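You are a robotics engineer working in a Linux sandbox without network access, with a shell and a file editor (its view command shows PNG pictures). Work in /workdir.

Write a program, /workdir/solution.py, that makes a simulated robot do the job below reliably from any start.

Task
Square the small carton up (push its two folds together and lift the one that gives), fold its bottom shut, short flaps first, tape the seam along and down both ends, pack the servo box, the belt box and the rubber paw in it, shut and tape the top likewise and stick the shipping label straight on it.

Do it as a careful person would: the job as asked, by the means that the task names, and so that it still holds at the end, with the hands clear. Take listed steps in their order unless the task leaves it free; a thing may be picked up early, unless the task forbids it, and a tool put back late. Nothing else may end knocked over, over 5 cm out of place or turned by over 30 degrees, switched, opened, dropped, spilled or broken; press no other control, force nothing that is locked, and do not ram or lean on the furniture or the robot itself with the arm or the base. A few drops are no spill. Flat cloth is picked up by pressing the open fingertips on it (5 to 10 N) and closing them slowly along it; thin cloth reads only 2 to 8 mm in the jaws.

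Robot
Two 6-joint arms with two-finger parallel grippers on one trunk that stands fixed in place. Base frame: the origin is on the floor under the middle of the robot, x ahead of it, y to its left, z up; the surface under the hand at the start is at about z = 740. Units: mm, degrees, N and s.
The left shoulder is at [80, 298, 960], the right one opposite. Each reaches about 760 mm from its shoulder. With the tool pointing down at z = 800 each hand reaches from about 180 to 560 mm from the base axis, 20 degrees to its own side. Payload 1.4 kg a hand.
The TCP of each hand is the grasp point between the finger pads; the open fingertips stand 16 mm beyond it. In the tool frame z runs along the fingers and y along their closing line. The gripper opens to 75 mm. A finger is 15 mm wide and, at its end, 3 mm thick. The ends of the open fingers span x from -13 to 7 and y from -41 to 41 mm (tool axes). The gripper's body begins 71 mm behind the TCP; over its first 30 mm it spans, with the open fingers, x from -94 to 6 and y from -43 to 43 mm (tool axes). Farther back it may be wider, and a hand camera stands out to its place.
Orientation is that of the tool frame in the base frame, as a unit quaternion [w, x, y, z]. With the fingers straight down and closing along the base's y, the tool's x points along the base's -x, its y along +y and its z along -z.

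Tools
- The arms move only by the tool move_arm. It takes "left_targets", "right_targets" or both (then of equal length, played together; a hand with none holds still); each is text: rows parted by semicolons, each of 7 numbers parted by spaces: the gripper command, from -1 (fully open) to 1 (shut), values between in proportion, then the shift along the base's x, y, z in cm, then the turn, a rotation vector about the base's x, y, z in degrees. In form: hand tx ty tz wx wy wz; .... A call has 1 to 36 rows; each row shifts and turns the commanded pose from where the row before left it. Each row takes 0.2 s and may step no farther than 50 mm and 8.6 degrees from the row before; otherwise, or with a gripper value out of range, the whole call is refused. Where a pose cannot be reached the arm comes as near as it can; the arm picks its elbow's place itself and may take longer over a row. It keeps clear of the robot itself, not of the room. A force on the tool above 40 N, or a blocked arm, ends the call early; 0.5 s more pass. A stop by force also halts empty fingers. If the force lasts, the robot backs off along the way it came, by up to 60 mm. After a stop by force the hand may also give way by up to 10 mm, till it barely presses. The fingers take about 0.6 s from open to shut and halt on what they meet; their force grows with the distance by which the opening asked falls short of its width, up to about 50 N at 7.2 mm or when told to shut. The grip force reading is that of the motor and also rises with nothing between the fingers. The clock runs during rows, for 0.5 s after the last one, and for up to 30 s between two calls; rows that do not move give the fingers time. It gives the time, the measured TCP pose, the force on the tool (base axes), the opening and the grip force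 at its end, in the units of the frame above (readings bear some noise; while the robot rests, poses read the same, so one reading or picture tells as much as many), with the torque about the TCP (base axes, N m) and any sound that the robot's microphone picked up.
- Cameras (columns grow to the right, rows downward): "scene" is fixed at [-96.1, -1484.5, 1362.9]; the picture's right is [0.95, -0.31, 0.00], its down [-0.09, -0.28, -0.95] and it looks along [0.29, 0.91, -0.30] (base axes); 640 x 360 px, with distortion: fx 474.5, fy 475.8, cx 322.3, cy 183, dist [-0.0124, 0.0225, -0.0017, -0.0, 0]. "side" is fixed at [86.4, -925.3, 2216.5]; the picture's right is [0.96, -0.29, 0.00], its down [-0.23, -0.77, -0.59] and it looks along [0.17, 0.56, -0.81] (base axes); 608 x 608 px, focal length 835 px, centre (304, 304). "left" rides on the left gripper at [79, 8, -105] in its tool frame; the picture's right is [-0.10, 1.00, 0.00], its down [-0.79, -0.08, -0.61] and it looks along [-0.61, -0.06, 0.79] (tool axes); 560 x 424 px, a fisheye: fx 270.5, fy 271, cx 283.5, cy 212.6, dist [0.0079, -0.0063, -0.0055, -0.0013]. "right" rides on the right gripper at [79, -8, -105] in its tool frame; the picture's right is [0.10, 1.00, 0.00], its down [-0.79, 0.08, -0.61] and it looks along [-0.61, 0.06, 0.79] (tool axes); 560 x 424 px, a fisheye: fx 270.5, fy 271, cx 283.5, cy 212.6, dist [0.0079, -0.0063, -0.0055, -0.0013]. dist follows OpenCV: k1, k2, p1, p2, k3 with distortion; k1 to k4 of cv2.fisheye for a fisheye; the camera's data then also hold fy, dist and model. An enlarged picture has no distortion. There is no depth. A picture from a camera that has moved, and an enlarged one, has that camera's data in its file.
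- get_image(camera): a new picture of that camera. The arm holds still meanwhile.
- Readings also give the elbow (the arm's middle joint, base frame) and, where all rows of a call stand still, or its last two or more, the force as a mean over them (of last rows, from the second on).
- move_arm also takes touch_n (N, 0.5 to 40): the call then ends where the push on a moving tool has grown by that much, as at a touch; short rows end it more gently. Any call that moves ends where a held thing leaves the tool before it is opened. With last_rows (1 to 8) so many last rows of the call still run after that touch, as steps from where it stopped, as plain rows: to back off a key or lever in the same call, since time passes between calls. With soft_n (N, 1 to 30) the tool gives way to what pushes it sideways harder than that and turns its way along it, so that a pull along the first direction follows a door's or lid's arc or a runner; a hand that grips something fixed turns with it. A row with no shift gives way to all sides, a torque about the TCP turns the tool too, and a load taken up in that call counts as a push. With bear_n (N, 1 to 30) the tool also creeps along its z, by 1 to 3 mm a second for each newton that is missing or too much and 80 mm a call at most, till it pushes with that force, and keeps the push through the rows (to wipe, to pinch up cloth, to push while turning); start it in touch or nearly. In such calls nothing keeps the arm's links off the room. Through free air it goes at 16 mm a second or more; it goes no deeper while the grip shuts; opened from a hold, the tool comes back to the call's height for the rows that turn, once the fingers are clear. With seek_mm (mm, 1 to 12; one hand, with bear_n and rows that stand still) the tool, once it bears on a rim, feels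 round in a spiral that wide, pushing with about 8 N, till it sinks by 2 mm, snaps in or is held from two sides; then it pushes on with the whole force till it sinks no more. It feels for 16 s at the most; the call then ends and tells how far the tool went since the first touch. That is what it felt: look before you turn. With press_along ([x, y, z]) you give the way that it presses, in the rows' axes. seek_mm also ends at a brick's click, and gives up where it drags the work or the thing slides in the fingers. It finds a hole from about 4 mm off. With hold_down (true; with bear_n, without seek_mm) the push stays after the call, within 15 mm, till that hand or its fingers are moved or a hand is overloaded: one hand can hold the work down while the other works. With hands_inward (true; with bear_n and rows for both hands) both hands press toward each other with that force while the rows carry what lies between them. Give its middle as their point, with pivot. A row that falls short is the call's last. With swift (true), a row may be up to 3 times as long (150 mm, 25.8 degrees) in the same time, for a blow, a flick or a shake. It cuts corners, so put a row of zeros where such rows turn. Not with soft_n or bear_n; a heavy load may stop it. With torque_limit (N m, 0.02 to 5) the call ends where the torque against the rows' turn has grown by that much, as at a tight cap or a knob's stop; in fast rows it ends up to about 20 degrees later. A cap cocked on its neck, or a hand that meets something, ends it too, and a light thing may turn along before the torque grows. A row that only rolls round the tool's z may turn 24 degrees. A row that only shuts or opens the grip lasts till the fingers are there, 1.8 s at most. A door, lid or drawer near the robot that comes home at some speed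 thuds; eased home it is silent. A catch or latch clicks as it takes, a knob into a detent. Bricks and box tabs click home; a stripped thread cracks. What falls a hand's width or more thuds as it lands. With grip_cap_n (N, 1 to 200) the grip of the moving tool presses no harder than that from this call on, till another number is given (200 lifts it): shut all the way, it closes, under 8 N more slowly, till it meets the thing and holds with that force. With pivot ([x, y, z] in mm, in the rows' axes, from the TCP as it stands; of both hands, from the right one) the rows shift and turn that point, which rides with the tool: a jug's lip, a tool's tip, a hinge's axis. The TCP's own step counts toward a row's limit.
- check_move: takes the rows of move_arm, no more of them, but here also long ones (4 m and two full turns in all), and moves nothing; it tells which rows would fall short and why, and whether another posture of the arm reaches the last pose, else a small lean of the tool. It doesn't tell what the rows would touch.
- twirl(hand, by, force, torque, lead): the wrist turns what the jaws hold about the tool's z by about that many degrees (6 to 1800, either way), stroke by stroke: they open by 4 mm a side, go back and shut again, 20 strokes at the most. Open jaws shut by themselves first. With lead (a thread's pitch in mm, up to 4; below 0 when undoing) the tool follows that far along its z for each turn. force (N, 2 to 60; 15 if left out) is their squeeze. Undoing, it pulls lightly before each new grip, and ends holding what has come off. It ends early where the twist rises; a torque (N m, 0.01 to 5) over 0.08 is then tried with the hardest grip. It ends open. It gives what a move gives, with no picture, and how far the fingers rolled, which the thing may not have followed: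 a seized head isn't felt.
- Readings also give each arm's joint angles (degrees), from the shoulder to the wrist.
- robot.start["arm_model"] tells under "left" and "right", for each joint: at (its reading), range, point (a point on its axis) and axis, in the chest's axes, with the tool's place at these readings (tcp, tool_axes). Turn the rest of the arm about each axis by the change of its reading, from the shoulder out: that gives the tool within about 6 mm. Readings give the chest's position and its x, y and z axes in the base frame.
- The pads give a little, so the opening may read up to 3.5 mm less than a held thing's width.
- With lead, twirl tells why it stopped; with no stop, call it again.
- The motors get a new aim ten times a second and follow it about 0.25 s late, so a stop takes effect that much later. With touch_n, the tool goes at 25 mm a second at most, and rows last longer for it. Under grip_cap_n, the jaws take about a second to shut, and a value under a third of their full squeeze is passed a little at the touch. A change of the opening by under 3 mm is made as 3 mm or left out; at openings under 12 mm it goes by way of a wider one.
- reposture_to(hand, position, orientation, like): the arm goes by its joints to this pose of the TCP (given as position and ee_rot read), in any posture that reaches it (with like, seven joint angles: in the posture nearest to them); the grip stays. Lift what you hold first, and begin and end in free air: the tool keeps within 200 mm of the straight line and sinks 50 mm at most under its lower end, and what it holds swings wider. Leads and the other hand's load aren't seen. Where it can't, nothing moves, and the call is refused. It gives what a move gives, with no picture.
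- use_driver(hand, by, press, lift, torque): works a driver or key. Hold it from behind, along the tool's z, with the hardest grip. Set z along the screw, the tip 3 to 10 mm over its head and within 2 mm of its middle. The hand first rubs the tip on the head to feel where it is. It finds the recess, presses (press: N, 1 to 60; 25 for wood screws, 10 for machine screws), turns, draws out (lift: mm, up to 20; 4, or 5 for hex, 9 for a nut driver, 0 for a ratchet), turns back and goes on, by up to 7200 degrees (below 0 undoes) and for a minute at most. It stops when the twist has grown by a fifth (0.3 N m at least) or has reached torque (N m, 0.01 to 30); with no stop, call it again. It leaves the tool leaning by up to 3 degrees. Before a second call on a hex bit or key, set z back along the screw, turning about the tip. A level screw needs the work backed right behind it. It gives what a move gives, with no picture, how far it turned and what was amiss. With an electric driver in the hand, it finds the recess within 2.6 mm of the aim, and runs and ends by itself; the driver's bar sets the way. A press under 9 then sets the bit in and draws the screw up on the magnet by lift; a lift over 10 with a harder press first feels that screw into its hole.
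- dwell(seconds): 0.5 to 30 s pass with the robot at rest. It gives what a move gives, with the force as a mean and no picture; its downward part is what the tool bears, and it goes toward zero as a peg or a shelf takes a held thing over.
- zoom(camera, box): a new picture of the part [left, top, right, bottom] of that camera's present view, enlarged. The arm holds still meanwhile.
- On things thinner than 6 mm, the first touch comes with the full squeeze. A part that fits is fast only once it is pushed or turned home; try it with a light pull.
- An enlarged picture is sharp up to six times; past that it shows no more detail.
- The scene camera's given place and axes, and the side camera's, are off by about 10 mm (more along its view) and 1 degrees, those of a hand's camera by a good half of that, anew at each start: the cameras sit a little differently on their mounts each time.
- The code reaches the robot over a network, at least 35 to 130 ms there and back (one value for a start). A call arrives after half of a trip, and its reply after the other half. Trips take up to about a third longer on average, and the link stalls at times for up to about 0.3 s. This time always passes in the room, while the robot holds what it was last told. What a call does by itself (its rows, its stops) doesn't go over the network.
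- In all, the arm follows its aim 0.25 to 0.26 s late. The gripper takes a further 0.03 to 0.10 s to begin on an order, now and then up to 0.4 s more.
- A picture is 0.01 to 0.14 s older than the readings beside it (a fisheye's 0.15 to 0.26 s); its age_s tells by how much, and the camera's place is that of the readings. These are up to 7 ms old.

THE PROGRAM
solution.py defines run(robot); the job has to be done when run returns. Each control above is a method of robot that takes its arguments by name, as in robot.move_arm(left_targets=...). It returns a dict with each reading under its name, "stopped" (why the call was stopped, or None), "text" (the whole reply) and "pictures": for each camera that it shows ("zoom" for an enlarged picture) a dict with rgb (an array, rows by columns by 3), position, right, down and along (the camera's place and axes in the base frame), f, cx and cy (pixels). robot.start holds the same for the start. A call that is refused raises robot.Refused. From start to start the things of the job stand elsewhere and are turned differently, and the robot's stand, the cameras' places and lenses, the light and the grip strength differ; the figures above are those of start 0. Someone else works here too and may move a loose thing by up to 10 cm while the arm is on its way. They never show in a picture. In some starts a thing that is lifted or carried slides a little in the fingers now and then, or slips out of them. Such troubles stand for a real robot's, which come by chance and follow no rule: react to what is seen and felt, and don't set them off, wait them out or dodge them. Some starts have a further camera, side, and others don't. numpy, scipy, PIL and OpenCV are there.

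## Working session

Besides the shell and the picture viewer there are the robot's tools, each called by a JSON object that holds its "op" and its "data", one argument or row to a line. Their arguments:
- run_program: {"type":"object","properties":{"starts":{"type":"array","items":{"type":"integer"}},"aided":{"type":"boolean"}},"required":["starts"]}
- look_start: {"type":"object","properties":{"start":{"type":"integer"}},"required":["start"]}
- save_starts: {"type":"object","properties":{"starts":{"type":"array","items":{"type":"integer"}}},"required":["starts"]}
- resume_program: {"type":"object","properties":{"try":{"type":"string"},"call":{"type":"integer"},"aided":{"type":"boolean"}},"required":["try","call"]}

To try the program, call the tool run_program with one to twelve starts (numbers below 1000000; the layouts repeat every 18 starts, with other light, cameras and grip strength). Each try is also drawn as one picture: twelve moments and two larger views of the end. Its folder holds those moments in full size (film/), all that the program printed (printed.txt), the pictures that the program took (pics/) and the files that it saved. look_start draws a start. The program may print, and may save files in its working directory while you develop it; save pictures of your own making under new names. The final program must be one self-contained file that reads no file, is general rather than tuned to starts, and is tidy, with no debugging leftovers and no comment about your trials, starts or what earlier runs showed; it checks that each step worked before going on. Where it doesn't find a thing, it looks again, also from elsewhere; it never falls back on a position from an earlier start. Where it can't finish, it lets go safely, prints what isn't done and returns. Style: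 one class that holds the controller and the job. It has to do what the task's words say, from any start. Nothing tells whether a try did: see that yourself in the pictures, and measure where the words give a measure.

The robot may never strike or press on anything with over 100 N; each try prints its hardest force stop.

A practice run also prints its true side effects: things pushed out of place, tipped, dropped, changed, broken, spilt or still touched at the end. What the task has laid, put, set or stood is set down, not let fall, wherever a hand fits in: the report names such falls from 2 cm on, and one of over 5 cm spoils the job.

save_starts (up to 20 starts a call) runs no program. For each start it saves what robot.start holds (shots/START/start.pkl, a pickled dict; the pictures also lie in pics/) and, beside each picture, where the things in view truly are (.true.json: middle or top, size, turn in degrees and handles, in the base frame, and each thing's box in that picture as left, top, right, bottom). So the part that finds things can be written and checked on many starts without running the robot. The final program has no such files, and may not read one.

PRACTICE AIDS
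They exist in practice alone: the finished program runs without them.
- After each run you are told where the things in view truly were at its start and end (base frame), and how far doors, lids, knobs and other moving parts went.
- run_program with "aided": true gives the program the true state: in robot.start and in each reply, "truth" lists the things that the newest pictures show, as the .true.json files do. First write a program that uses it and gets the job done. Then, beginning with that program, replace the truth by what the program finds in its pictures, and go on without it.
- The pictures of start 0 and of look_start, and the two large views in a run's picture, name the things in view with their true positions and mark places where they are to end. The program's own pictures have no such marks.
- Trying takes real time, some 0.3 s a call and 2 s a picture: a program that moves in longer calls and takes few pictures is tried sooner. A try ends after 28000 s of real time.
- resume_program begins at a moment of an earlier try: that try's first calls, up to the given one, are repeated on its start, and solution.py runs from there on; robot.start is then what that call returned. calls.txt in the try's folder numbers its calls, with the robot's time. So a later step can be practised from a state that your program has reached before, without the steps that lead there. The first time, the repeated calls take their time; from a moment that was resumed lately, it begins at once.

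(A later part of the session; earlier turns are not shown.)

```bash
cd /workdir; sed -n 400,720p src/f_job.py
```

```text
        self.carton = self.carton._replace(flaps=np.r_[self.carton.flaps[:2], -5, -5])

    def fold(self, flaps, which):
        """Fold one of two opposite flaps down.

        The carton is too light to stay put meanwhile, so the other hand backs it up: low on the other flap
        while that is still stiff, else on the wall below it.
        """
        def pair(folding, backing):
            return np.roll([folding, backing], which)
        now, other = self.carton.flaps[np.roll(flaps, which)]
        brace, low = (12, 32) if other < 15 else (0, -12)
        radii, start, push = pair(62, low), pair(now - 22, 0), CREASE_MOMENTS[flaps[which]] / 62
        self.opening = {hand: SHUT for hand in HANDS}
        self.travel(**self.flap_aims(flaps, start, radii, sinks=pair(2, 26), ups=pair(50, 100 - low)))
        self.drive(gain=0.7, **self.flap_aims(flaps, start, radii, sinks=pair(2, 20)))
        self.bend(flaps, pair(now, 0), radii, 1)
        for angle in np.linspace(now, 87, 2 + int(80 - now) // 14)[1:]:
            self.bend(flaps, pair(angle, brace * min(1, 1.6 * cosd(angle))), radii, pair(push, push * cosd(angle)))
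        self.wait(3)
        self.leave_flaps(flaps, [pair(angle, 0) for angle in (65, 42)], radii, pair(48, other))

    def overfold(self):
        """Fold both short flaps far into the carton, so that they spring back no farther than to level."""
        start = self.carton.flaps[:2].min()
        self.opening = {hand: SHUT for hand in HANDS}
        self.travel(**self.flap_aims(SHORT, start - 18, 48, ups=50))
        self.drive(gain=0.7, **self.flap_aims(SHORT, start - 18, 48))
        for angle in [*np.linspace(start + 8, 150, 7), 162, 172]:
            self.bend(SHORT, angle, 48, np.interp(angle - start, (0, 40), (1, 6)) * np.interp(angle, (90, 120), (0.9, 0.7)))
        self.wait(3)
        self.leave_flaps(SHORT, (150, 130, 110, 85, 60), 48, 98)

    def fold_pair(self, flaps):
        for which, flap in enumerate(flaps):
            self.insist(lambda: self.carton.flaps[flap] > 36, lambda: self.fold(flaps, which))

    def fold_short_flaps(self):
        self.spread()
        self.fold_pair(SHORT)
        self.insist(lambda: self.carton.flaps[:2].min() > 88, self.overfold)

    def fold_long_flaps(self):
        self.turn_to(self.bench, WORK_YAW - 2, 8)
        self.fold_pair(LONG)

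    # ------------------------------------------------------------------------------------------------------ taping

    def press_shut(self):
        """Press both long flaps down with the left hand's two fingertips, and keep them so."""
        frame, top = square_frame(self.carton), top_of(self.carton)
        R = jaw_axes(way(frame, 0.7, 0, -1), frame.R[:, 1], -frame.R[:, 0])
        self.opening['left'] = OPEN
        self.travel(left=Aim(at(frame, -40, 0, top + 80), R))
        self.settle(left=Aim(at(frame, -40, 0, top + 62), R))
        for height, force, opening in ((47, 0, OPEN), (30, 6, OPEN), (15, 10, 60), (5, 13, 38), (1, 15, 30)):
            self.opening['left'] = opening
            self.drive(gain=0.4, left=Aim(at(frame, -40, 0, top + height), R, force=-force * Z))
        self.carton = self.carton._replace(flaps=np.full(4, 90.0))

    def holding_aim(self, height, force=0):
        frame = square_frame(self.carton)
        return Aim(at(frame, -60, 55, top_of(self.carton) + height),
                   jaw_axes(way(frame, 0.45, -0.8, -1), frame.R[:, 1], -frame.R[:, 0]), force=-force * Z)

    def hold_flap(self):
        """Hold the carton by pressing the left hand on a flap, clear of the seam."""
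        self.opening['left'] = SHUT
        self.drive(15, gain=0, left=self.holding_aim(25))
        for height, force in ((10, 0), (1, 8), (1, 14)):
            self.drive(gain=0.4, left=self.holding_aim(height, force))

    def run_tape(self, held):
        """Roll the tape up the near end wall, along the seam and down the far wall, and cut it."""
        frame, top = square_frame(self.carton), top_of(self.carton)

        def aim(x, z, lean, press=0, facing=0, drag=0):
            normal = frame.R @ mix(X, Z, facing)
            pose = Pose(at(frame, x, 0, top + z), frame.R @ spin(-Y, lean) @ stack(-Z, X, -Y))
            return self.gun_aim(held, pose, ROLLER, drag * frame.R @ mix(Z, -X, facing) - press * normal, 1, normal * bool(press))

        def roll(*where, step=5, gain=0.5, **how):
            self.drive(step, 4, gain, gain, right=aim(*where, **how))

        def stick(*where, **how):
            for press in (3, 5, 6, 7):
                roll(*where, press, **how)
                if 'rip' in self.heard:
                    return press + 1
            raise RuntimeError('the tape does not take hold')
        self.travel(right=aim(165, 10, -5))
        held = self.gun_in_hand(held)
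        for x, gain in ((145, 0.7), (135, 0.5), (130, 0.3)):
            roll(x, -30, -5, step=10, gain=gain)
        free = self.lag['right'][:3].copy()
        press = stick(120, -30, -5)
        for z in (-21, -14):
            roll(118, z, -5, press, drag=1.5)
        roll(118, -7, -5, 2, gain=0)
        self.lag['right'][:3] = free
        roll(114, 12, -5, gain=0, drag=1)
        roll(96, 12, -5, gain=0.3, facing=90, drag=1)
        roll(94, 7, -5, 9, 90, 1)
        roll(75, 7, -5, 9, 90, 2)
        self.withdraw('left', back=0, up=24)
        self.hold_flap()
        for x, lean in ((50, 8), (22, 20), (-8, 32), (-40, 42), (-70, 50), (-90, 52), (-100, 52)):
            roll(x, 7, lean, 9, 90, 2, step=8)
        self.lag['right'][:3] = free
        roll(-104, 11, 52, gain=0)
        roll(-130, 11, 52, gain=0.3, facing=90, drag=1)
        for x, z in ((-132, -15), (-128, -17)):
            roll(x, z, 52, gain=0.3, facing=180, drag=1)
        press = stick(-122, -18, 52, facing=180, drag=1)
        for z in (-33, -53):
            roll(-122, z, 52, press, 180, 2)
        for lean in range(47, 20, -5):
            roll(-122, -53, lean, 3, 180)
            if 'snap' in self.heard:
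                break
        roll(-142, -50, lean, step=10, gain=0)
        self.withdraw('left', up=60)
        self.travel(left=HOME)
        roll(-150, 45, lean, step=12, gain=0)

    def tape(self):
        def once():
            self.turn_to(self.bench, WORK_YAW - 1, 9)
            self.press_shut()
            self.see_carton()
            self.take_gun(TAPE_GRIP)
            self.drive(15, gain=0, right=[self.gun_at(TAPE_GRIP, self.gun, height) for height in (5, 120)])
            self.run_tape(TAPE_GRIP)
            self.bring_gun_back(TAPE_GRIP)
        self.insist(lambda: self.carton.taped, once, self.see_tape, tries=5)

    # ----------------------------------------------------------------------------------------------------- packing

    def item_aim(self, frame, berth, height, tilt=0):
        """The aim that holds a thing `height` above where it would lie in this frame."""
        return Aim(at(frame, berth.offset, 0, 24 + height),
                   frame.R @ spin(X, tilt) @ spin(Y, berth.lean) @ axes(-Z, X), ZERO)

    def berth_way(self, berth):
        """Aims that lead from above the carton down between its flaps to a berth."""
        frame = square_frame(self.carton)
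        return [self.item_aim(Pose(at(frame, berth.x, share * berth.y, BOARD - TABLE), frame.R), berth, height, share * berth.tilt)
                for height, share in ((200, 0.3), (128, 0.4), (78, 0.7), (38, 1), (0, 1))]

    def take_item(self, thing):
        """Grip a thing across its width, after a last look from close by. Returns the frame in which it lay."""
        berth, expected = BERTHS[thing.name], self.sights[thing.name]

        def turned_like(yaw):
            sight = self.sights[thing.name]
            return Pose(sight.p, spin(Z, yaw + (thing is not PAW) * wrap(yaw_of(sight) - yaw, 180)))

        def margin(frame):
            return min(inverse('left', self.item_aim(frame, berth, height))[1] for height in (0, 110))
        frame = max(map(turned_like, range(0, 360, 20)), key=margin)
        self.opening['left'] = min(expected.size[1] + 26, OPEN)
        self.travel(left=self.item_aim(frame, berth, 110))
        self.settle(4, turn_gain=0.7, left=self.item_aim(frame, berth, 90))
        if not self.spot(self.picture('left'), thing, BOARD, expected.p, 25):
            raise RuntimeError(f'the {thing.name} is no longer where it was')
        frame = turned_like(yaw_of(frame))
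        self.settle(turn_gain=0.7, left=self.item_aim(frame, berth, 42))
        self.settle(step=10, left=self.item_aim(frame, berth, 0))
        if abs(self.grip('left', SHUT, grip_cap_n=22) + 1.5 - expected.size[1]) > 6:
            raise RuntimeError(f'the {thing.name} is not in the jaws')
        spheres = local(self.item_aim(frame, berth, 0), at(frame, vec(-1, 0, 1) * (expected.size[0] / 2 - 20), 0, 16))
        self.carries('left', np.c_[spheres, np.full(3, 28)],
                     lambda: self.set_down([self.item_aim(frame, berth, height) for height in (110, 40, 0)]))
        self.drive(12, gain=0, left=[self.item_aim(frame, berth, height) for height in (10, 110)])

    def set_down(self, aims):
        """Lower what the left hand holds through these aims, let go of it at the last, and come up the same way."""
        self.travel(left=aims[0])
        self.settle(3, turn_gain=0.7, left=aims[0])
        for aim in aims[1:-1]:
            self.drive(gain=0.7, left=aim)
        self.drive(8, gain=0, left=aims[-1])
        self.carries('left', ())
        self.grip('left', self.width('left') + 13, grip_cap_n=200)
        self.drive(gain=0, left=aims[-2::-1])

    def is_packed(self, thing):
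        return (np.abs(local(square_frame(self.carton), self.sights[thing.name].p)[:2]) < (LENGTH / 2, WIDTH / 2)).all()

    def pack(self, thing):
        def put_in():
            berth, frame = BERTHS[thing.name], square_frame(self.carton)
            self.take_item(thing)
            self.set_down(self.berth_way(berth))
            self.sights[thing.name] = Sight(at(frame, berth.x, berth.y, 0), frame.R, thing.size)

        def look():
            self.see_thing(thing, BOARD, [vec(390, 250), vec(*self.carton[:2]), vec(420, 120), vec(430, 360), vec(340, 200)])
        self.travel(right=HOME)
        look()
        self.insist(lambda: self.is_packed(thing), put_in, look, tries=5)

    def pack_all(self):
        for thing in (SERVO, BELT, PAW):
            self.pack(thing)
            self.see_carton()

    # --------------------------------------------------------------------------------------------------- the label

    def label_aim(self, frame, x, z, pitch=30):
        return Aim(at(frame, x, 0, z), frame.R @ axes(mix(X, -Z, pitch), Y))

    def label_place(self):
        frame = square_frame(self.carton)
        return Pose(at(frame, 0, LABEL_Y, top_of(self.carton)), frame.R)

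    def take_label(self):
        """Pinch the end of the label that stands out over the feeder, and peel the label off."""
        frame = self.sights[LABEL.name]
        self.opening['left'] = 30
        self.travel(left=self.label_aim(frame, -110, 85, 35))
        self.drive(15, gain=0.7, turn_gain=0.7, left=self.label_aim(frame, -88, 8))
        self.settle(1.5, turn_gain=0.7, left=self.label_aim(frame, -80, 0))
        self.drive(8, left=self.label_aim(frame, -60, 0))
        self.settle(1.5, 8, 0.7, left=self.label_aim(frame, -43, 0))
        if self.grip('left', SHUT) < 0.2:
            raise RuntimeError('the label is not in the jaws')
        hanging = self.label_aim(frame, 0, 0)
        spheres = local(hanging, at(frame, *vec([25, -18, -12], [25, 18, -12], [62, -18, -46], [62, 18, -46]).T)) + TIP
        self.carries('left', np.c_[spheres, np.full(4, 26)], self.lay_label)
        self.drive(6, gain=0, left=[self.label_aim(frame, x, z) for x, z in ((-53, 15), (-93, 45), (-133, 95))])

    def lay_label(self):
        """Lay the label down from its hanging end on, press it on with the right hand, and rub it down."""
        place = self.label_place()
        R = axes(way(place, -0.3, 0.45, -1), -place.R[:, 0])

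        def finger(x, y, z, force=0):
            return Aim(at(place, x, y, z), R, force=-force * Z)
        self.opening['right'] = SHUT
        self.travel(left=self.label_aim(place, -17, 105), right=finger(100, -20, 75))
        self.settle(1.5, turn_gain=0.8, left=self.label_aim(place, -17, 85))
        self.drive(8, turn_gain=0.5, left=self.label_aim(place, -17, 70))
        for angle in (36, 28, 18, 10, 4):
            self.drive(6, gain=0.4, left=self.label_aim(place, 57 - 99.5 * cosd(angle), 99.5 * sind(angle), min(30, 20 + angle / 2)))
        for x, z, force in ((25, 25, 0), (18, 8, 0), (18, 0, 6)):
            self.drive(gain=0.4 * (force == 0), right=finger(x, 0, z, force))
        self.carries('left', ())
        self.sights[LABEL.name] = Sight(*place, LABEL.size)
        self.grip('left', 11)
        self.drive(6, gain=0, left=[self.label_aim(place, x, z, 22) for x, z in ((-62, 12), (-92, 37), (-110, 90))])
        self.travel(left=self.holding_aim(60))
        self.hold_flap()
        self.drive(12, gain=0, right=[finger(x, y, 0, 5) for x, y in
                                      ((-50, 0), (50, 0), (50, 27), (-50, 27), (-50, -27), (50, -27))])
        self.withdraw(*HANDS, back=0, up=70)

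    def stick_label(self):
        def is_on():
            return norm(self.sights[LABEL.name].p - self.label_place().p) < 45

        def look():
            self.see_carton()
            place = self.label_place().p
            if not (is_on() and any(self.spot(self.look('left', place, bearing, 75, 300), LABEL, place[2], place, 80)
                                    for bearing in (130, 200, 70))):
                self.see_thing(LABEL, FEEDER, places)
        places = [vec(560, 240), vec(600, 320), vec(540, 160)]
        self.turn_to(self.bench, WORK_YAW - 6, 10)
        self.see_thing(LABEL, FEEDER, places)
        self.see_thing(LABEL, FEEDER, places)
        self.insist(is_on, lambda: (self.take_label(), self.lay_label()), look)
        skew = wrap(yaw_of(self.sights[LABEL.name]) - yaw_of(self.label_place()), 180)
        if abs(skew) > 6:
            raise RuntimeError(f'it sticks {abs(skew):.0f} degrees askew')

    # ----------------------------------------------------------------------------------------------------- the job

    def steps(self):
        def shut(end):
            return [(f'turn the carton to shut its {end}', lambda: self.turn_to(self.bench, WORK_YAW, 6)),
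                    (f'fold the short flaps of the {end}', self.fold_short_flaps),
                    (f'fold the long flaps of the {end}', self.fold_long_flaps),
                    (f'tape the {end}', self.tape)]
        return [('survey the table', self.survey), ('lay the tape gun ready', self.park_gun),
                ('lay the flat carton out', self.lay_out), ('square the carton up', self.square_up),
                ('stand it on its top', self.stand_up), *shut('bottom'),
                ('tip the carton over', lambda: self.insist(lambda: self.carton.lying, self.tip_over)),
                ('stand it on its bottom', self.stand_up), ('turn it for packing', lambda: self.turn_to(self.dock, PACK_YAW, 5)),
                ('pack the servo box, the belt box and the rubber paw', self.pack_all), *shut('top'),
                ('put the tape gun back', self.return_gun), ('stick the label on', self.stick_label)]

    def work(self):
        steps = self.steps()
        for number, (name, step) in enumerate(steps):
            try:
                step()
            except (RuntimeError, self.robot.Refused) as trouble:
                print(f'Could not {name}: {trouble}. Not done: {"; ".join(name for name, _ in steps[number:])}.')
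                self.let_go()
                return
        print('The carton is packed, taped and labelled.')


def run(robot):
    Packer(robot).work()
```

```bash
cd /workdir; cat mk.py devx.py dev.py dryx.py; cat c.py; cat sub.py
```

```text
"""mk.py [final] [to=N] [from=RUN:STEP] [x=extra.py] [key=value] : builds solution.py"""
import sys,glob,base64,zlib,pickle,os
src=''.join(open(f).read() for f in sorted(glob.glob('/workdir/src/*.py')))
if 'final' not in sys.argv:
    O=dict(a.split('=',1) for a in sys.argv[1:] if '=' in a); O={k:int(v) if v.isdigit() else v for k,v in O.items()}
    if 'from' in O:
        r,k=O['from'].split(':'); run=glob.glob(f'/workdir/runs/{r}*')[0]; b=open(f'{run}/state_{k}.pk','rb').read(); O['state']=base64.b64encode(zlib.compress(b)).decode()
        print('resume',os.path.basename(run),'call',pickle.loads(b)['_n'],'t',pickle.loads(b)['reading']['time'])
    src+=f'\n\nOPT = {O!r}\n'+open('/workdir/dev.py').read()+open('/workdir/devx.py').read()+(open('/workdir/'+O['x']).read() if 'x' in O else '')
    src+='''
def run(robot):
    d = Dev(robot)
    try: d.work()
    finally: d.index = getattr(d, 'end', 0); d.save('end'); note('end call', d.robot.n, 't', d.reading['time'], 'cpu', round(time.process_time()))
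'''
open('/workdir/solution.py','w').write(src); compile(src,'solution.py','exec')
def true_numbers(T, c):
    """the carton's numbers from truth, for the posture that c claims"""
    t = T['small carton']; g = lambda k: T[k]['now'] if k in T else np.nan
    a = next((v for v in (g('left wall'), g('right wall'), 180 - g('back wall')) if not np.isnan(v)), 90); F = on_table(*t['centre'][:2], t['yaw'])
    if not c.shut: p = at(F, 76 * cosd(a), 0 if c.lying else 76.75 * sind(a), 0); fl = [g(f'{w} bottom flap') for w in ('left', 'right', 'front', 'back')]
    else: a = 180 - a; p = at(F, -76 * cosd(a), 0 if c.lying else -76.75 * sind(a), 0); fl = [g(f'{w} top flap') for w in ('left', 'right', 'back', 'front')]
    return np.r_[p[:2], t['yaw'], a, fl]
def fmt(a): return ' '.join(f'{x:.0f}' for x in a)
class Dev(Base):
    def calibrate(s, views):
        points = super().calibrate(views); dump('survey.pk', dict(errors=s.errors, points=points, poses=[(v.n, v.p, v.R) for v in views])); return points
    def take_stock(s, *a):
        super().take_stock(*a); note('bench', s.bench, 'gun', s.gun, 'carton', fmt(s.carton[:3]))
    def fit_carton(s, views, *a, **k):
        before = s.carton; t = time.process_time(); score = super().fit_carton(views, *a, **k); n = carton_numbers(s.carton)
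        dump('fits.pk', dict(views=[v.n for v in views], before=before, after=s.carton, score=score, truth=dict(s.robot.truth), tag=s.robot.tag, wood=s.wood))
        tr = f' true {fmt(true_numbers(s.robot.truth, s.carton))} z {s.robot.truth["small carton"]["centre"][2]:.0f}' if 'small carton' in s.robot.truth else ''
        note(s.robot.n, f'  carton {score:.2f} guess {fmt(carton_numbers(before))} fit {fmt(n)}{tr} {time.process_time() - t:.1f}s'); return score
    def fit_gun(s, views, *a):
        ok = super().fit_gun(views, *a); t = s.robot.truth.get('red tape gun'); note(s.robot.n, '  gun', ok, fmt(s.gun), t and (t['centre'], t['yaw'], t['tilt'])); return ok
    def gun_in_hand(s, held):
        h = super().gun_in_hand(held); note(s.robot.n, '  in hand', h.p - held.p, rotvec(h.R @ held.R.T), h is held); return h
    def drive(s, *a, **k):
        try: m = super().drive(*a, **k)
        except BaseException as e:
            with open('moves.txt', 'a') as f: print(s.robot.n, 'FAILED', e, file=f)
            raise
        with open('moves.txt', 'a') as f:
            fr = sys._getframe(1); fr = fr.f_back if fr.f_code.co_name in ('settle', 'roll', 'swing') else fr
            print(s.robot.n, fr.f_code.co_name, *[f"| {h[0]} at {fmt(at(s.pose(h), *(k[h][-1] if isinstance(k[h], list) else k[h]).tip))} miss {fmt(m[h])} lag {fmt(s.lag[h])} F {fmt(s.reading[h + '_wrist_force'])} w {s.width(h):.1f}" for h in m], s.heard, file=f)
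        return m
    def steps(s):
        def shown(i, name, step):
            def go():
                try: step()
                finally:
                    if OPT.get('shots', 1): s.shot(f's{s.index}')
            return go
        return [(n, shown(i, n, f)) for i, (n, f) in enumerate(super().steps())]
import sys
_Dev = Dev
class Dev(_Dev):
    def spot(s, view, thing, base, near, within):
        ok = super().spot(view, thing, base, near, within); t = s.robot.truth.get(thing.name.replace('label', 'shipping label')); g = s.sights.get(thing.name)
        note(s.robot.n, '  spot', thing.name, ok, ok and f'{fmt(g.p)} {yaw_of(g):.1f} {g.size}', t and (t['centre'], t['yaw'], t['tilt'])); return ok
    def see_tape(s):
        super().see_tape(); note(s.robot.n, '  tape seen', s.carton.taped)
    def let_go(s):
        note(s.robot.n, '  TROUBLE', str(sys.exc_info()[1])[:150], [f.name for f in traceback.extract_tb(sys.exc_info()[2]) if f.name not in ('go', 'drive', 'play', '<lambda>', 'insist')][-3:]); super().let_go()


# ======================= development wrapper (never part of the final program) =======================
import base64, pickle, time, traceback, zlib
np.set_printoptions(precision=1, suppress=True, linewidth=200)
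def enc(o):
    if isinstance(o, tuple) and hasattr(o, '_fields'): return {'__nt': type(o).__name__, 'v': [enc(x) for x in o]}
    if isinstance(o, SimpleNamespace): return {'__ns': enc(vars(o))}
    if isinstance(o, dict): return {k: enc(v) for k, v in o.items()}
    if isinstance(o, (list, tuple)): return type(o)(enc(x) for x in o)
    return o
def dec(o):
    if isinstance(o, dict):
        if '__nt' in o: return globals()[o['__nt']](*[dec(x) for x in o['v']])
        if '__ns' in o: return SimpleNamespace(**dec(o['__ns']))
        return {k: dec(v) for k, v in o.items()}
    if isinstance(o, (list, tuple)): return type(o)(dec(x) for x in o)
    return o
def dump(name, o):
    with open(name, 'ab') as f: pickle.dump(enc(o), f)
class Proxy:
    def __init__(s, robot): s.r = robot; s.start = robot.start; s.Refused = robot.Refused; s.n = 0; s.truth = {}; s.fresh = []; s.up(robot.start); s.tag = ''
    def up(s, r):
        if r.get('truth') is not None:
            s.fresh = r['truth']
            for t in r['truth']: s.truth[t['name'].replace('small carton ', '')] = t
    def __getattr__(s, name):
        def call(**k):
            r = getattr(s.r, name)(**k); s.n += 1; s.up(r); s.last = r
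            dump('calls.pk', dict(n=s.n, name=name, tag=s.tag, args=k, reply={a: b for a, b in r.items() if a not in ('pictures', 'truth')}))
            return r
        return call
def note(*a):
    with open('notes.txt', 'a') as f: print(*a, file=f)
class Base(Packer):
    def __init__(s, robot):
        robot = Proxy(robot)
        if 'right_position' not in robot.start: robot.start = robot.r.dwell(seconds=0.5); extra = 1
        else: extra = 0
        super().__init__(robot); s.index = 0
        if OPT.get('state'):
            st = dec(pickle.loads(zlib.decompress(base64.b64decode(OPT['state'])))); robot.n = st.pop('_n') + extra; robot.truth = st.pop('_truth'); s.__dict__.update(st); s.held = {}; vars(s).pop('put_back', 0)
    def save(s, name):
        st = {k: v for k, v in vars(s).items() if k not in ('robot', 'views', 'points', 'held')}; st['reading'] = {k: v for k, v in s.reading.items() if k not in ('pictures', 'truth')}
        st['_n'] = s.robot.n; st['_truth'] = s.robot.truth; dump(f'state_{name}.pk', st)
    def picture(s, hand, **k):
        v = super().picture(hand, **k)
        dump('views.pk', dict(n=s.robot.n, tag=s.robot.tag, view={k: x for k, x in vars(v).items() if k not in ('rgb', 'tint')} | {'clear': cv2.imencode('.png', v.clear)[1]}, truth=s.robot.fresh, carton=s.carton)); v.n = s.robot.n
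        return v
    def shot(s, name, target=None, w=100, cam='scene'):
        """a debugging picture from a fixed camera"""
        if OPT.get('dry'): return
        if 'fixed' not in vars(s): s.fixed = {}
        if cam not in s.fixed: s.fixed[cam] = {k: v for k, v in s.robot.get_image(camera=cam)['pictures'][cam].items() if k != 'rgb'}
        c = s.fixed[cam]; d = (vec(420, -70, 850) if target is None else target) - c['position']; W, H = (640, 360) if cam == 'scene' else (608, 608)
        u = vec(d @ c['right'], d @ c['down']) / (d @ c['along']) * c['f'] + (c['cx'], c['cy']); w = min(W / 2, w * c['f'] / (d @ c['along']) * 3.3); b = np.r_[u - (w, w * H / W), u + (w, w * H / W)]
        b[[0, 2]] += max(0, -b[0]) - max(0, b[2] - W); b[[1, 3]] += max(0, -b[1]) - max(0, b[3] - H)
        cv2.imwrite(f'{s.robot.n:03d}_{name}.jpg', s.robot.zoom(camera=cam, box=[int(x) for x in np.clip(b, 0, [W, H, W, H])])['pictures']['zoom']['rgb'][:, :, ::-1]); note(s.robot.n, name, s.true_line())
    def true_line(s):
        T = s.robot.truth; g = lambda k: round(T[k]['now']) if k in T else '?'; c = T.get('small carton', {})
        return f"wall {g('left wall')} " + ' '.join(e[0] + ' ' + ' '.join(str(g(f'{w} {e} flap')) for w in ('left', 'right', 'front', 'back')) for e in ('bottom', 'top')) + f" {c.get('centre')} {c.get('yaw')} {c.get('tilt')}"
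    def steps(s):
        def wrapped(i, name, step):
            def go():
                s.robot.tag = name; s.index = i; s.save(str(i)); note(f'== {i} {name} call {s.robot.n} t {s.reading["time"]} cpu {time.process_time():.0f}')
                try: return step()
                except BaseException: note(traceback.format_exc()); raise
            return go
        L = [(n, wrapped(i, n, f)) for i, (n, f) in enumerate(super().steps())]
        s.end = min(len(L), OPT.get('to', 99) + 1)
        return L[s.index:s.end]
def prepare(P):
    b=P.bench
    P.world={'servo box':(400,b[1]+290,30),'belt box':(320,b[1]+250,25),'rubber paw':(330,b[1]+340,0),'label':(560,b[1]+300,-5)}
    if os.environ.get('W'): P.world.update(eval(os.environ['W']))
def _spot(s,view,thing,base,near,within):
    if thing.name not in s.sights: x,y,a=s.world[thing.name]; s.sights[thing.name]=Sight(vec(x,y,base),spin(Z,a),thing.size)
    return True
Dry.spot=_spot
def _tape(s):
    s.carton=s.carton._replace(taped=True); s.see_carton((s.carton.yaw+180,s.carton.yaw-20),48); return True
Dry.see_tape=_tape
_tr=Dry.travel
def _travel(s,**g):
    for h in g:
        if s.carton and hasattr(s,'stats'): s.stats[h[0]+'start']=min(s.stats.get(h[0]+'start',99),s.room(h,s.joints(h))[-1]+25)
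    return _tr(s,**g)
Dry.travel=_travel
"""c.py RUN [N..] : remarks in the replies of calls"""
exec(open('/workdir/off.py').read())
for d in sorted(glob.glob(f'/workdir/runs/{sys.argv[1]}*')):
  for c in loadall(d+'/calls.pk'):
    r=c['reply']; L=[l for l in r.get('text','').split('\n') if l and not l.startswith(('left_','right_','time','chest','heard')) and 'joints allow' not in l]
    if c['name'] in ('move_arm','dwell') and (str(c['n']) in sys.argv[2:] or L and len(sys.argv)==2): print(os.path.basename(d)[:3],c['n'],c['tag'][:14],' / '.join(L)[:200],*[f"{h[0]} {r[h+'_position']} q {fmt(r[h+'_joint angles'])}" for h in HANDS if len(sys.argv)>2])
def sub(f,a,b,n=1):
    f='/workdir/'+f; s=open(f).read(); assert s.count(a)>=1,(f,a); assert n==0 or s.count(a)==1,('many',f,a); open(f,'w').write(s.replace(a,b))
def between(f,a,b,new):
    f='/workdir/'+f; s=open(f).read(); i=s.index(a); j=s.index(b,i+1) if b else len(s); open(f,'w').write(s[:i]+new+s[j:])
```

```bash
cd /workdir; cat dry.py off.py t12.py t3.py t14.py t11.py; ls runs | tail -20
```

```text
"""dry.py [bench x y] : the whole job on a mock robot with perfect tracking; prints the least gaps per step"""
exec(open('/workdir/off.py').read())
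class Mock:
    class Refused(Exception): pass
    def __init__(s): s.start=pickle.load(open('/workdir/shots/0/start.pkl','rb')); s.n=0; s.rows=0
    def move_arm(s,**k):
        s.n+=1; s.rows+=2.5+len(next(v for a,v in k.items() if a.endswith('targets')).split(';')); return {'stopped':None,'text':'','heard':'rip snap'}
    def dwell(s,seconds): s.rows+=seconds*5; return {}
class Dry(Packer):
    def __init__(s,base=None):
        s.virtual=None; super().__init__(Mock()); s.virtual=dict(s.order); s.stats={}; s.expect=OPEN; s.expect_hand=None; s.trace=[]
    def read_pose(s,h): return super().read_pose(h) if s.virtual is None else s.virtual[h]
    def width(s,h): return s.opening[h] or (s.expect if len(s.load[h]) or s.expect_hand==h else 0)
    def grip(s,h,o,**k):
        s.opening[h]=o; f=sys._getframe(1).f_code.co_name
        s.expect={'take_gun':22,'carry':2.6,'take_item':41,'take_label':0.4}.get(f,o); s.expect_hand=h; return s.expect
    def check(s):
        S={h:s.spheres(h,inverse(h,s.virtual[h])[0]) for h in HANDS}
        L=s.load; s.load={h:() for h in HANDS}; S0={h:s.spheres(h,inverse(h,s.virtual[h])[0]) for h in HANDS}; s.load=L; S,S1=S0,S
        g={'arms':(cdist(S['left'][0],S['right'][0])-S['left'][1][:,None]-S['right'][1]).min()}
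        S=S1
        for h in HANDS:
            g[h[0]+'beam']=box_gap(TRUNK_BEAM,*S[h]); g[h[0]+'leaf']=box_gap(s.leaflet,*S[h]); g[h[0]+'lim']=inverse(h,s.order[h])[1]
        for k,v in g.items(): s.stats[k]=min(s.stats.get(k,999),v)
    def play(s,paths,*a,**k):
        super().play(paths,*a,**k)
        if sys._getframe(1).f_code.co_name=='travel': s.virtual.update({h:p[-1] for h,p in paths.items()})
    def drive(s,step=12,swing=5,gain=0.5,turn_gain=0.0,**aims):
        aims={h:a if isinstance(a,list) else [a] for h,a in aims.items()}
        for row in zip(*aims.values()):
            s.play({h:[s.command(h,a)] for h,a in zip(aims,row)},step,swing); s.robot.n-=1; s.robot.rows-=2.5
            mine={}
            for h,a in zip(aims,row):
                c=s.order[h]; ideal=s.as_read(h,loaded(h,Pose(a.p-a.R@a.tip,a.R),a.p,a.force,a.moment)) if inverse(h,Pose(a.p-a.R@a.tip,a.R))[1]>-3 else s.as_read(h,Pose(a.p-a.R@a.tip,a.R))
                lean=rotvec(c.R@ideal.R.T); R=turned(lean)@a.R; mine[h[0]+'lean']=-norm(lean)
                s.virtual[h]=s.as_read(h,Pose(a.p-R@a.tip,R)); s.busy[h]=a.force.any() or len(s.load[h])>0
            old=s.stats; s.stats=mine; s.check(); s.trace.append((sys._getframe(1).f_code.co_name,{h:(a.p.round(),inverse(h,s.order[h])[0].round()) for h,a in zip(aims,row)},s.stats)); s.stats={k:min(old.get(k,999),mine.get(k,999)) for k in {*old,*mine}}
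        s.robot.n+=1; s.robot.rows+=2.5
        return {h:ZERO for h in aims}
    def picture(s,h,**k): s.stats['pics']=s.stats.get('pics',0)+1; return None
    def fit_carton(s,*a,**k): return 1
    def fit_gun(s,*a,**k): return True
    def gun_in_hand(s,h): return h
    def insist(s,done,act,look=None,tries=3):
        for _ in range(tries):
            if done(): return
            act(); (look or s.see_carton)()
        assert done()
exec(open('/workdir/dryx.py').read())
def setup(bench,near=None,leaf=None,gun=(450,-450,0)):
    P=Dry(); near=near or bench[0]-170; leaf=leaf or near+385; cells=stack(MAP_X[:,None],MAP_Y,TABLE)
    P.edge_room=np.minimum(cells[...,0]-near,cells[...,1]+650).astype(np.float32); P.free_room=np.minimum(leaf-cells[...,0],bench[1]+190-cells[...,1]).astype(np.float32)
    R=axes(mix(-X,Z,36),Y); P.leaflet=Box(vec(leaf,bench[1],TABLE)+R@vec(0,np.sign(R[2,1])*130,-50),R,vec(280,230,50)); P.bench=vec(*bench); P.dock=P.bench+(-45,22); P.gun=vec(*gun); P.floor=TABLE+90
    P.carton=FLAT._replace(x=near+200,y=bench[1]-60,yaw=-110); P.opening={h:SHUT for h in HANDS}; P.travel(left=HOME,right=HOME); prepare(P); return P
def flag(st): return ' '.join(f'{k} {v:.0f}' for k,v in st.items() if v<{'arms':42,'beam':12,'leaf':20,'lean':-1.5,'lim':-1,'start':8}.get(k if k=='arms' else k[1:],-99))
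def go(P,verbose=True,show=()):
    bad=[]
    for i,(name,step) in enumerate(P.steps()):
        if i==0: continue
        P.stats={}; P.trace=[]; n,r=P.robot.n,P.robot.rows
        try: step()
        except RuntimeError as e:
            tb=[f.name for f in traceback.extract_tb(e.__traceback__)][-4:]; bad.append(f'{i} FAIL {e} {tb}'); break
        w=flag(P.stats)
        if w: bad.append(f'{i}:{w}')
        if verbose: print(i,name,P.robot.n-n,'calls',round((P.robot.rows-r)/5),'s',P.stats.get('pics',0),'pics',w)
        if i in show:
            for k,(f,a,st) in enumerate(P.trace):
                if flag(st): print('  ',i,k,f,*[f"{h[0]} {p.astype(int)} q{q.astype(int)}" for h,(p,q) in a.items() if h[0] in [w[0] for w in flag(st).split()] or 'arms' in flag(st)],flag(st))
        if show and i>=max(show): break
    print(P.bench,' | '.join(bad))
if __name__=='__main__':
    if len(sys.argv)>1 and sys.argv[1]=='all':
        for b in eval(sys.argv[2]):
            if len(b)>2: WORK_YAW=b[2]; print(b[2],end=' ')
            go(setup(b[:2]),False)
    else: go(setup(tuple(map(float,sys.argv[1:3])) or (415,-70)),len(sys.argv)<4,list(map(int,sys.argv[3:])))
"""offline helpers: exec(open('off.py').read())"""
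import glob,pickle,json,time,sys,os
SRC=''.join(open(f).read() for f in sorted(glob.glob('/workdir/src/*.py'))); OPT={'dry':1}
exec(compile(SRC,'src','exec')); exec(open('/workdir/dev.py').read()); exec(open('/workdir/devx.py').read())
from mont import mont
def loadall(f):
    L=[]
    with open(f,'rb') as h:
        while True:
            try: L.append(dec(pickle.load(h)))
            except EOFError: return L
def rundir(r): return sorted(glob.glob(f'/workdir/runs/{r}*'))[-1]
def load_views(r,rgb=True):
    d=rundir(r); out=[]; cal={}
    if os.path.exists(d+'/survey.pk'): cal={n:(p,R) for n,p,R in loadall(d+'/survey.pk')[0]['poses']}
    for o in loadall(d+'/views.pk'):
        v=SimpleNamespace(**o['view']); v.n=o['n']; v.tag=o['tag']; v.guess=o['carton']; v.truth={t['name'].replace('small carton ',''):t for t in o['truth']}; v.run=os.path.basename(d)
        v.file=d+'/pics/'+PICS(d)[len(out)]
        if rgb: v.rgb=cv2.imread(v.file)[:,:,::-1].copy(); v.clear=cv2.imdecode(v.clear,0); v.tint=tint_of(v.rgb)
        if v.n in cal: v.p,v.R=cal[v.n]
        out.append(v)
    return out
_P={}
def PICS(d):
    if d not in _P: _P[d]=sorted((f for f in os.listdir(d+'/pics') if f.endswith(('left.png','right.png')) and not f.startswith('000')),key=lambda f:int(f.split('_')[0]))
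    return _P[d]
def truths(views):
    T={}
    for v in views: T.update(v.truth)
    return T
def masked(v):
    im=v.rgb[:,:,::-1].copy(); cv2.drawContours(im,cv2.findContours(v.clear,cv2.RETR_LIST,cv2.CHAIN_APPROX_SIMPLE)[0],-1,(255,0,255),1); return im
def draw(v,solids,im=None,c=(0,255,0),k=2):
    if im is None: im=cv2.resize(v.rgb[:,:,::-1],None,fx=k,fy=k,interpolation=cv2.INTER_CUBIC)
    parts,places,_=outline(solids); P=spots(solids,parts,places); P=P[unhidden(solids,P,v.p)]
    for u in project(v,P): cv2.circle(im,tuple(np.round((u+0.5)*k-0.5).astype(int).tolist()),1,c,-1)
    return im
def crop(v,im,solids,k=2,m=40):
    u=project(v,solids.centres)*k; c=(u.min(0)+u.max(0))/2; w=np.ptp(u,axis=0).max()/2+m*k
    return cv2.getRectSubPix(im,(int(2*w),int(2*w)),(float(c[0]),float(c[1])))
def blank():
    P=Packer.__new__(Packer); P.random=np.random.default_rng(0); P.wood={}; P.last_seen=None; return P
"""refit recorded fits with the present code; filter by expression on f"""
exec(open('off.py').read())
def cases(runs):
    for r in runs:
        V={v.n:v for v in load_views(r)}
        for f in loadall(rundir(r)+'/fits.pk'):
            if all(n in V for n in f['views']): yield r,f,[V[n] for n in f['views']]
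P=blank(); ims=[]
for r,f,views in cases(sys.argv[2:]):
    c=f['before']; n=f['views'][-1]
    if not eval(sys.argv[1]): continue
    P.wood=f['wood']; P.carton=c; t=time.time(); s=P.fit_carton(views); tr=true_numbers(f['truth'],P.carton) if 'small carton' in f['truth'] else np.zeros(8)
    print(r,n,f"{f['score']:.2f} {fmt(carton_numbers(f['after'])-tr)} | {s:.2f} {fmt(carton_numbers(P.carton)-tr)}  {time.time()-t:.1f}s")
    S=carton_shape(P.carton)(carton_numbers(P.carton)); ims+=[cv2.resize(crop(v,draw(v,S),S),(500,500)) for v in views]
ims=ims[-12:]
while len(ims)%4: ims.append(0*ims[0])
cv2.imwrite('v/a.png',np.vstack([np.hstack(ims[i:i+4]) for i in range(0,len(ims),4)]))
exec(open('t2.py').read().split("if __name__")[0])
ims=[]
want=[(a.split(':')[0],int(a.split(':')[1])) for a in sys.argv[1:]]
for r,f,views in cases(sorted({w[0] for w in want})):
    if (r,f['views'][-1]) in want:
        c=f['after']; S=carton_shape(c)(carton_numbers(c))
        for v in views: ims.append(cv2.resize(crop(v,draw(v,S),S),(600,600)))
while len(ims)%2: ims.append(0*ims[0])
cv2.imwrite('v/a.png',np.vstack([np.hstack(ims[i:i+2]) for i in range(0,len(ims),2)]))
"""tape_shown on recorded fits: RUN:N ..."""
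exec(open('off.py').read())
ims=[]
for a in sys.argv[1:]:
    r,*ns=a.split(':'); V={v.n:v for v in load_views(r)}
    for f in loadall(rundir(r)+'/fits.pk'):
        if str(f['views'][-1]) in ns:
            c=f['after']; S=carton_shape(c)(carton_numbers(c))
            for n in f['views']:
                v=V[n]; print(r,n,v.hand[0],tape_shown(v,c).astype(int))
                frame,end=square_frame(c),LENGTH/2+CARD; run=np.r_[-end-30,-end-15,np.linspace(-100,100,9),end+15,end+30][:,None]
                pts=at(frame,np.clip(run,-end,end),vec(-42,-8,8,42),top_of(c)-np.maximum(np.abs(run)-end,0)); uv=project(v,pts); print('     ',(100*warmth(sample(v.tint,uv))@vec(-.5,.5,.5,-.5)).astype(int))
                im=cv2.resize(masked(v),None,fx=2,fy=2,interpolation=cv2.INTER_CUBIC)
                for u in uv.reshape(-1,2): cv2.circle(im,tuple((u*2).astype(int).tolist()),2,(0,255,0),-1)
                ims.append(cv2.resize(crop(v,im,S),(450,450)))
while len(ims)%4: ims.append(0*ims[0])
cv2.imwrite('v/a.png',np.vstack([np.hstack(ims[i:i+4]) for i in range(0,len(ims),4)]))
exec(open('off.py').read())
r=sys.argv[1]; thing=globals()[sys.argv[2]]; V={v.n:v for v in load_views(r)}; wood=loadall(rundir(r)+'/fits.pk')[-1]['wood']; ims=[]
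base=FEEDER if thing is LABEL else BOARD
for n in map(int,sys.argv[3:]):
    v=V[n]; t=v.tint-wood[v.hand]; m=thing.measure(t); L=thing.levels
    ims+= [masked(v), cv2.applyColorMap(np.uint8(np.clip((m-L[0])/(L[-1]-L[0]),0,1)*255),cv2.COLORMAP_JET)]
    print(n); print(blobs_like(v,thing,thing.size,base,t))
while len(ims)%4: ims.append(0*ims[0])
cv2.imwrite('v/a.png',np.vstack([np.hstack(ims[i:i+4]) for i in range(0,len(ims),4)]))
061_start2
062_start2
063_start2
064_start2
065_start2
066_start2
067_start0
067_start5
068_start19
068_start20
068_start21
068_start22
068_start24
068_start25
068_start26
068_start27
068_start28
068_start29
068_start30
068_start31
```

```bash
cd /workdir; tail -40 runs/068_start25/notes.txt | cut -c1-220; awk '$1>=830' runs/068_start25/moves.txt | cut -c1-200 | head -60
```

```text
726   carton 0.33 guess 429 -69 -50 93 100 102 -6 48 fit 425 -69 -48 92 99 103 2 50 true 430 -78 -49 92 99 98 2 49 z 790 4.9s
744   carton 0.38 guess 425 -69 -48 92 99 103 48 50 fit 425 -72 -47 92 100 103 51 50 true 429 -80 -48 92 99 98 50 49 z 790 4.6s
745 s15 wall 88 b 90 90 90 90 t 99 98 49 50 [484.0, -26.0, 790.0] -48.0 90
== 16 tape the top call 745 t 1550.5 cpu 148
755   carton 0.36 guess 425 -72 -47 92 90 90 90 90 fit 424 -71 -47 93 91 92 90 92 true 430 -80 -48 92 99 98 90 90 z 790 3.2s
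757   gun True 425 -554 33 ([415.0, -561.0, 769.0], 32.0, 0)
765   in hand [0.7 0.  2. ] [0.  0.7 0. ] False
814   carton 0.38 guess 424 -71 -47 93 90 90 90 90 fit 424 -65 -46 92 90 90 90 90 true 430 -75 -47 92 99 98 90 90 z 790 0.5s
814   tape seen True
815 s16 wall 88 b 90 90 90 90 t 99 98 90 90 [484.0, -20.0, 790.0] -47.0 90
== 17 put the tape gun back call 815 t 1694.2 cpu 153
818   gun True 421 -554 33 ([414.0, -561.0, 769.0], 31.0, 0)
829   gun True 521 -395 -22 ([520.0, -407.0, 769.0], -24.0, 0)
830 s17 wall 88 b 90 90 90 90 t 99 98 90 90 [484.0, -20.0, 790.0] -47.0 90
== 18 stick the label on call 830 t 1730.1 cpu 154
832   spot label True 642 274 815 -28.0 (114, 76, 0) ([657.0, 262.0, 815.0], -120.0, 0)
834   spot label True 643 275 815 -28.5 (114, 76, 0) ([657.0, 262.0, 815.0], -120.0, 0)
845   TROUBLE the label is not in the jaws ['take_label']
852   carton 0.36 guess 424 -65 -46 92 90 90 90 90 fit 425 -65 -46 92 90 90 90 90 true 430 -75 -47 92 99 98 90 90 z 790 0.7s
854   spot label True 646 279 815 -28.5 (114, 76, 0) ([660.0, 265.0, 815.0], -121.0, 1)
864   TROUBLE the label is not in the jaws ['take_label']
871   carton 0.36 guess 425 -65 -46 92 90 90 90 90 fit 426 -66 -46 93 90 90 90 90 true 430 -75 -47 92 99 98 90 90 z 790 0.6s
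873   spot label True 647 279 815 -29.0 (114, 76, 0) ([660.0, 265.0, 815.0], -121.0, 0)
882   TROUBLE a move ended early: stopped in row 1 (left hand): the force on the tool passed its limit at 40 N (the readings are from after the stop); the commanded ['take_label', 'grip']
889   carton 0.36 guess 426 -66 -46 93 90 90 90 90 fit 425 -66 -46 92 90 90 90 90 true 430 -75 -47 92 99 98 90 90 z 790 0.7s
891   spot label True 632 279 815 -34.5 (114, 76, 0) ([645.0, 265.0, 815.0], -126.0, 2)
Traceback (most recent call last):
  File "solution.py", line 1919, in go
    try: return step()
                ~~~~^^
  File "solution.py", line 1816, in stick_label
    self.insist(is_on, lambda: (self.take_label(), self.lay_label()), look)
    ~~~~~~~~~~~^^^^^^^^^^^^^^^^^^^^^^^^^^^^^^^^^^^^^^^^^^^^^^^^^^^^^^^^^^^^
  File "solution.py", line 1259, in insist
    raise RuntimeError(f'{tries} tries did not do it')
RuntimeError: 3 tries did not do it

892 s18 wall 88 b 90 90 90 90 t 99 98 90 90 [484.0, -20.0, 790.0] -47.0 90
892   TROUBLE 3 tries did not do it ['work', 'stick_label']
end call 894 t 1861.2 cpu 158
837 take_label | l at 564 320 823 miss 1 -3 0 lag 1 -2 0 -0 -0 -0 F -1 0 2 w 30.0 
838 take_label | l at 571 313 813 miss 2 1 2 lag 3 -1 2 -0 -0 -0 F -3 -1 3 w 30.0 
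839 take_label | l at 573 313 815 miss -1 1 -0 lag 2 -1 2 -0 -0 -0 F -3 0 2 w 30.0 
840 take_label | l at 592 304 818 miss -2 -1 -3 lag 1 -1 0 -0 -0 -0 F -4 -0 2 w 30.0 
841 take_label | l at 606 296 818 miss -0 0 -3 lag 1 -1 -2 -0 0 -0 F -3 -0 1 w 30.0 
842 take_label | l at 605 295 813 miss 0 0 2 lag 1 -1 -1 -0 0 0 F -4 -0 2 w 30.0 
843 take_label | l at 605 296 813 miss 0 -0 2 lag 1 -1 1 -0 0 -0 F 0 -0 -1 w 30.0 
844 take_label | l at 604 296 810 miss 1 -0 5 lag 2 -1 5 -0 -0 -0 F -2 -0 1 w 30.0 
847 withdraw | l at 577 309 888 miss 5 2 21 lag 0 0 0 0 0 0 F -1 -1 -2 w 16.1 
856 take_label | l at 563 321 811 miss 6 -0 12 lag 4 -0 9 -0 -2 -0 F -2 1 2 w 30.0 
857 take_label | l at 573 317 811 miss 2 0 4 lag 6 0 12 -0 -2 -0 F -3 -0 2 w 30.0 
858 take_label | l at 575 316 812 miss 1 1 3 lag 6 1 14 -0 -2 -0 F -1 0 1 w 30.0 
859 take_label | l at 575 317 813 miss 0 1 2 lag 7 2 16 -0 -3 -0 F -1 1 1 w 30.0 
860 take_label | l at 577 318 816 miss -2 -0 -1 lag 5 1 15 -0 -2 -0 F 0 -0 1 w 30.0 
861 take_label | l at 594 308 821 miss -0 -0 -6 lag 5 1 12 -0 -2 -0 F -2 0 1 w 30.0 
862 take_label | l at 609 300 819 miss -1 -0 -4 lag 4 1 9 -0 -1 -0 F -2 -0 2 w 30.0 
863 take_label | l at 608 300 814 miss 0 -0 1 lag 4 1 9 -0 -2 -0 F -3 -0 1 w 30.0 
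866 withdraw | l at 580 314 889 miss 5 -0 22 lag 0 0 0 0 0 0 F 0 -1 -2 w 16.1 
875 take_label | l at 565 325 812 miss 5 -3 11 lag 3 -2 8 -0 -1 -1 F -2 -0 -0 w 30.0 
876 take_label | l at 575 319 812 miss 2 -1 3 lag 5 -3 10 -0 -2 -1 F -2 -0 1 w 30.0 
877 take_label | l at 578 319 814 miss -1 -1 1 lag 5 -3 11 -0 -2 -1 F -2 -1 0 w 30.0 
878 take_label | l at 580 318 816 miss -2 1 -1 lag 3 -3 10 -0 -2 -1 F 1 1 0 w 30.0 
879 take_label | l at 579 319 816 miss -2 -0 -1 lag 1 -3 10 -0 -2 -1 F 0 0 1 w 30.0 
880 take_label | l at 593 308 817 miss 2 1 -2 lag 2 -3 9 -0 -2 -1 F -2 1 0 w 30.0 
881 take_label | l at 609 299 816 miss 0 1 -1 lag 3 -2 8 -0 -1 -0 F -2 -1 1 w 30.0 
884 withdraw | l at 579 316 890 miss 1 4 7 lag 0 0 0 0 0 0 F -0 1 -4 w 16.1 
```

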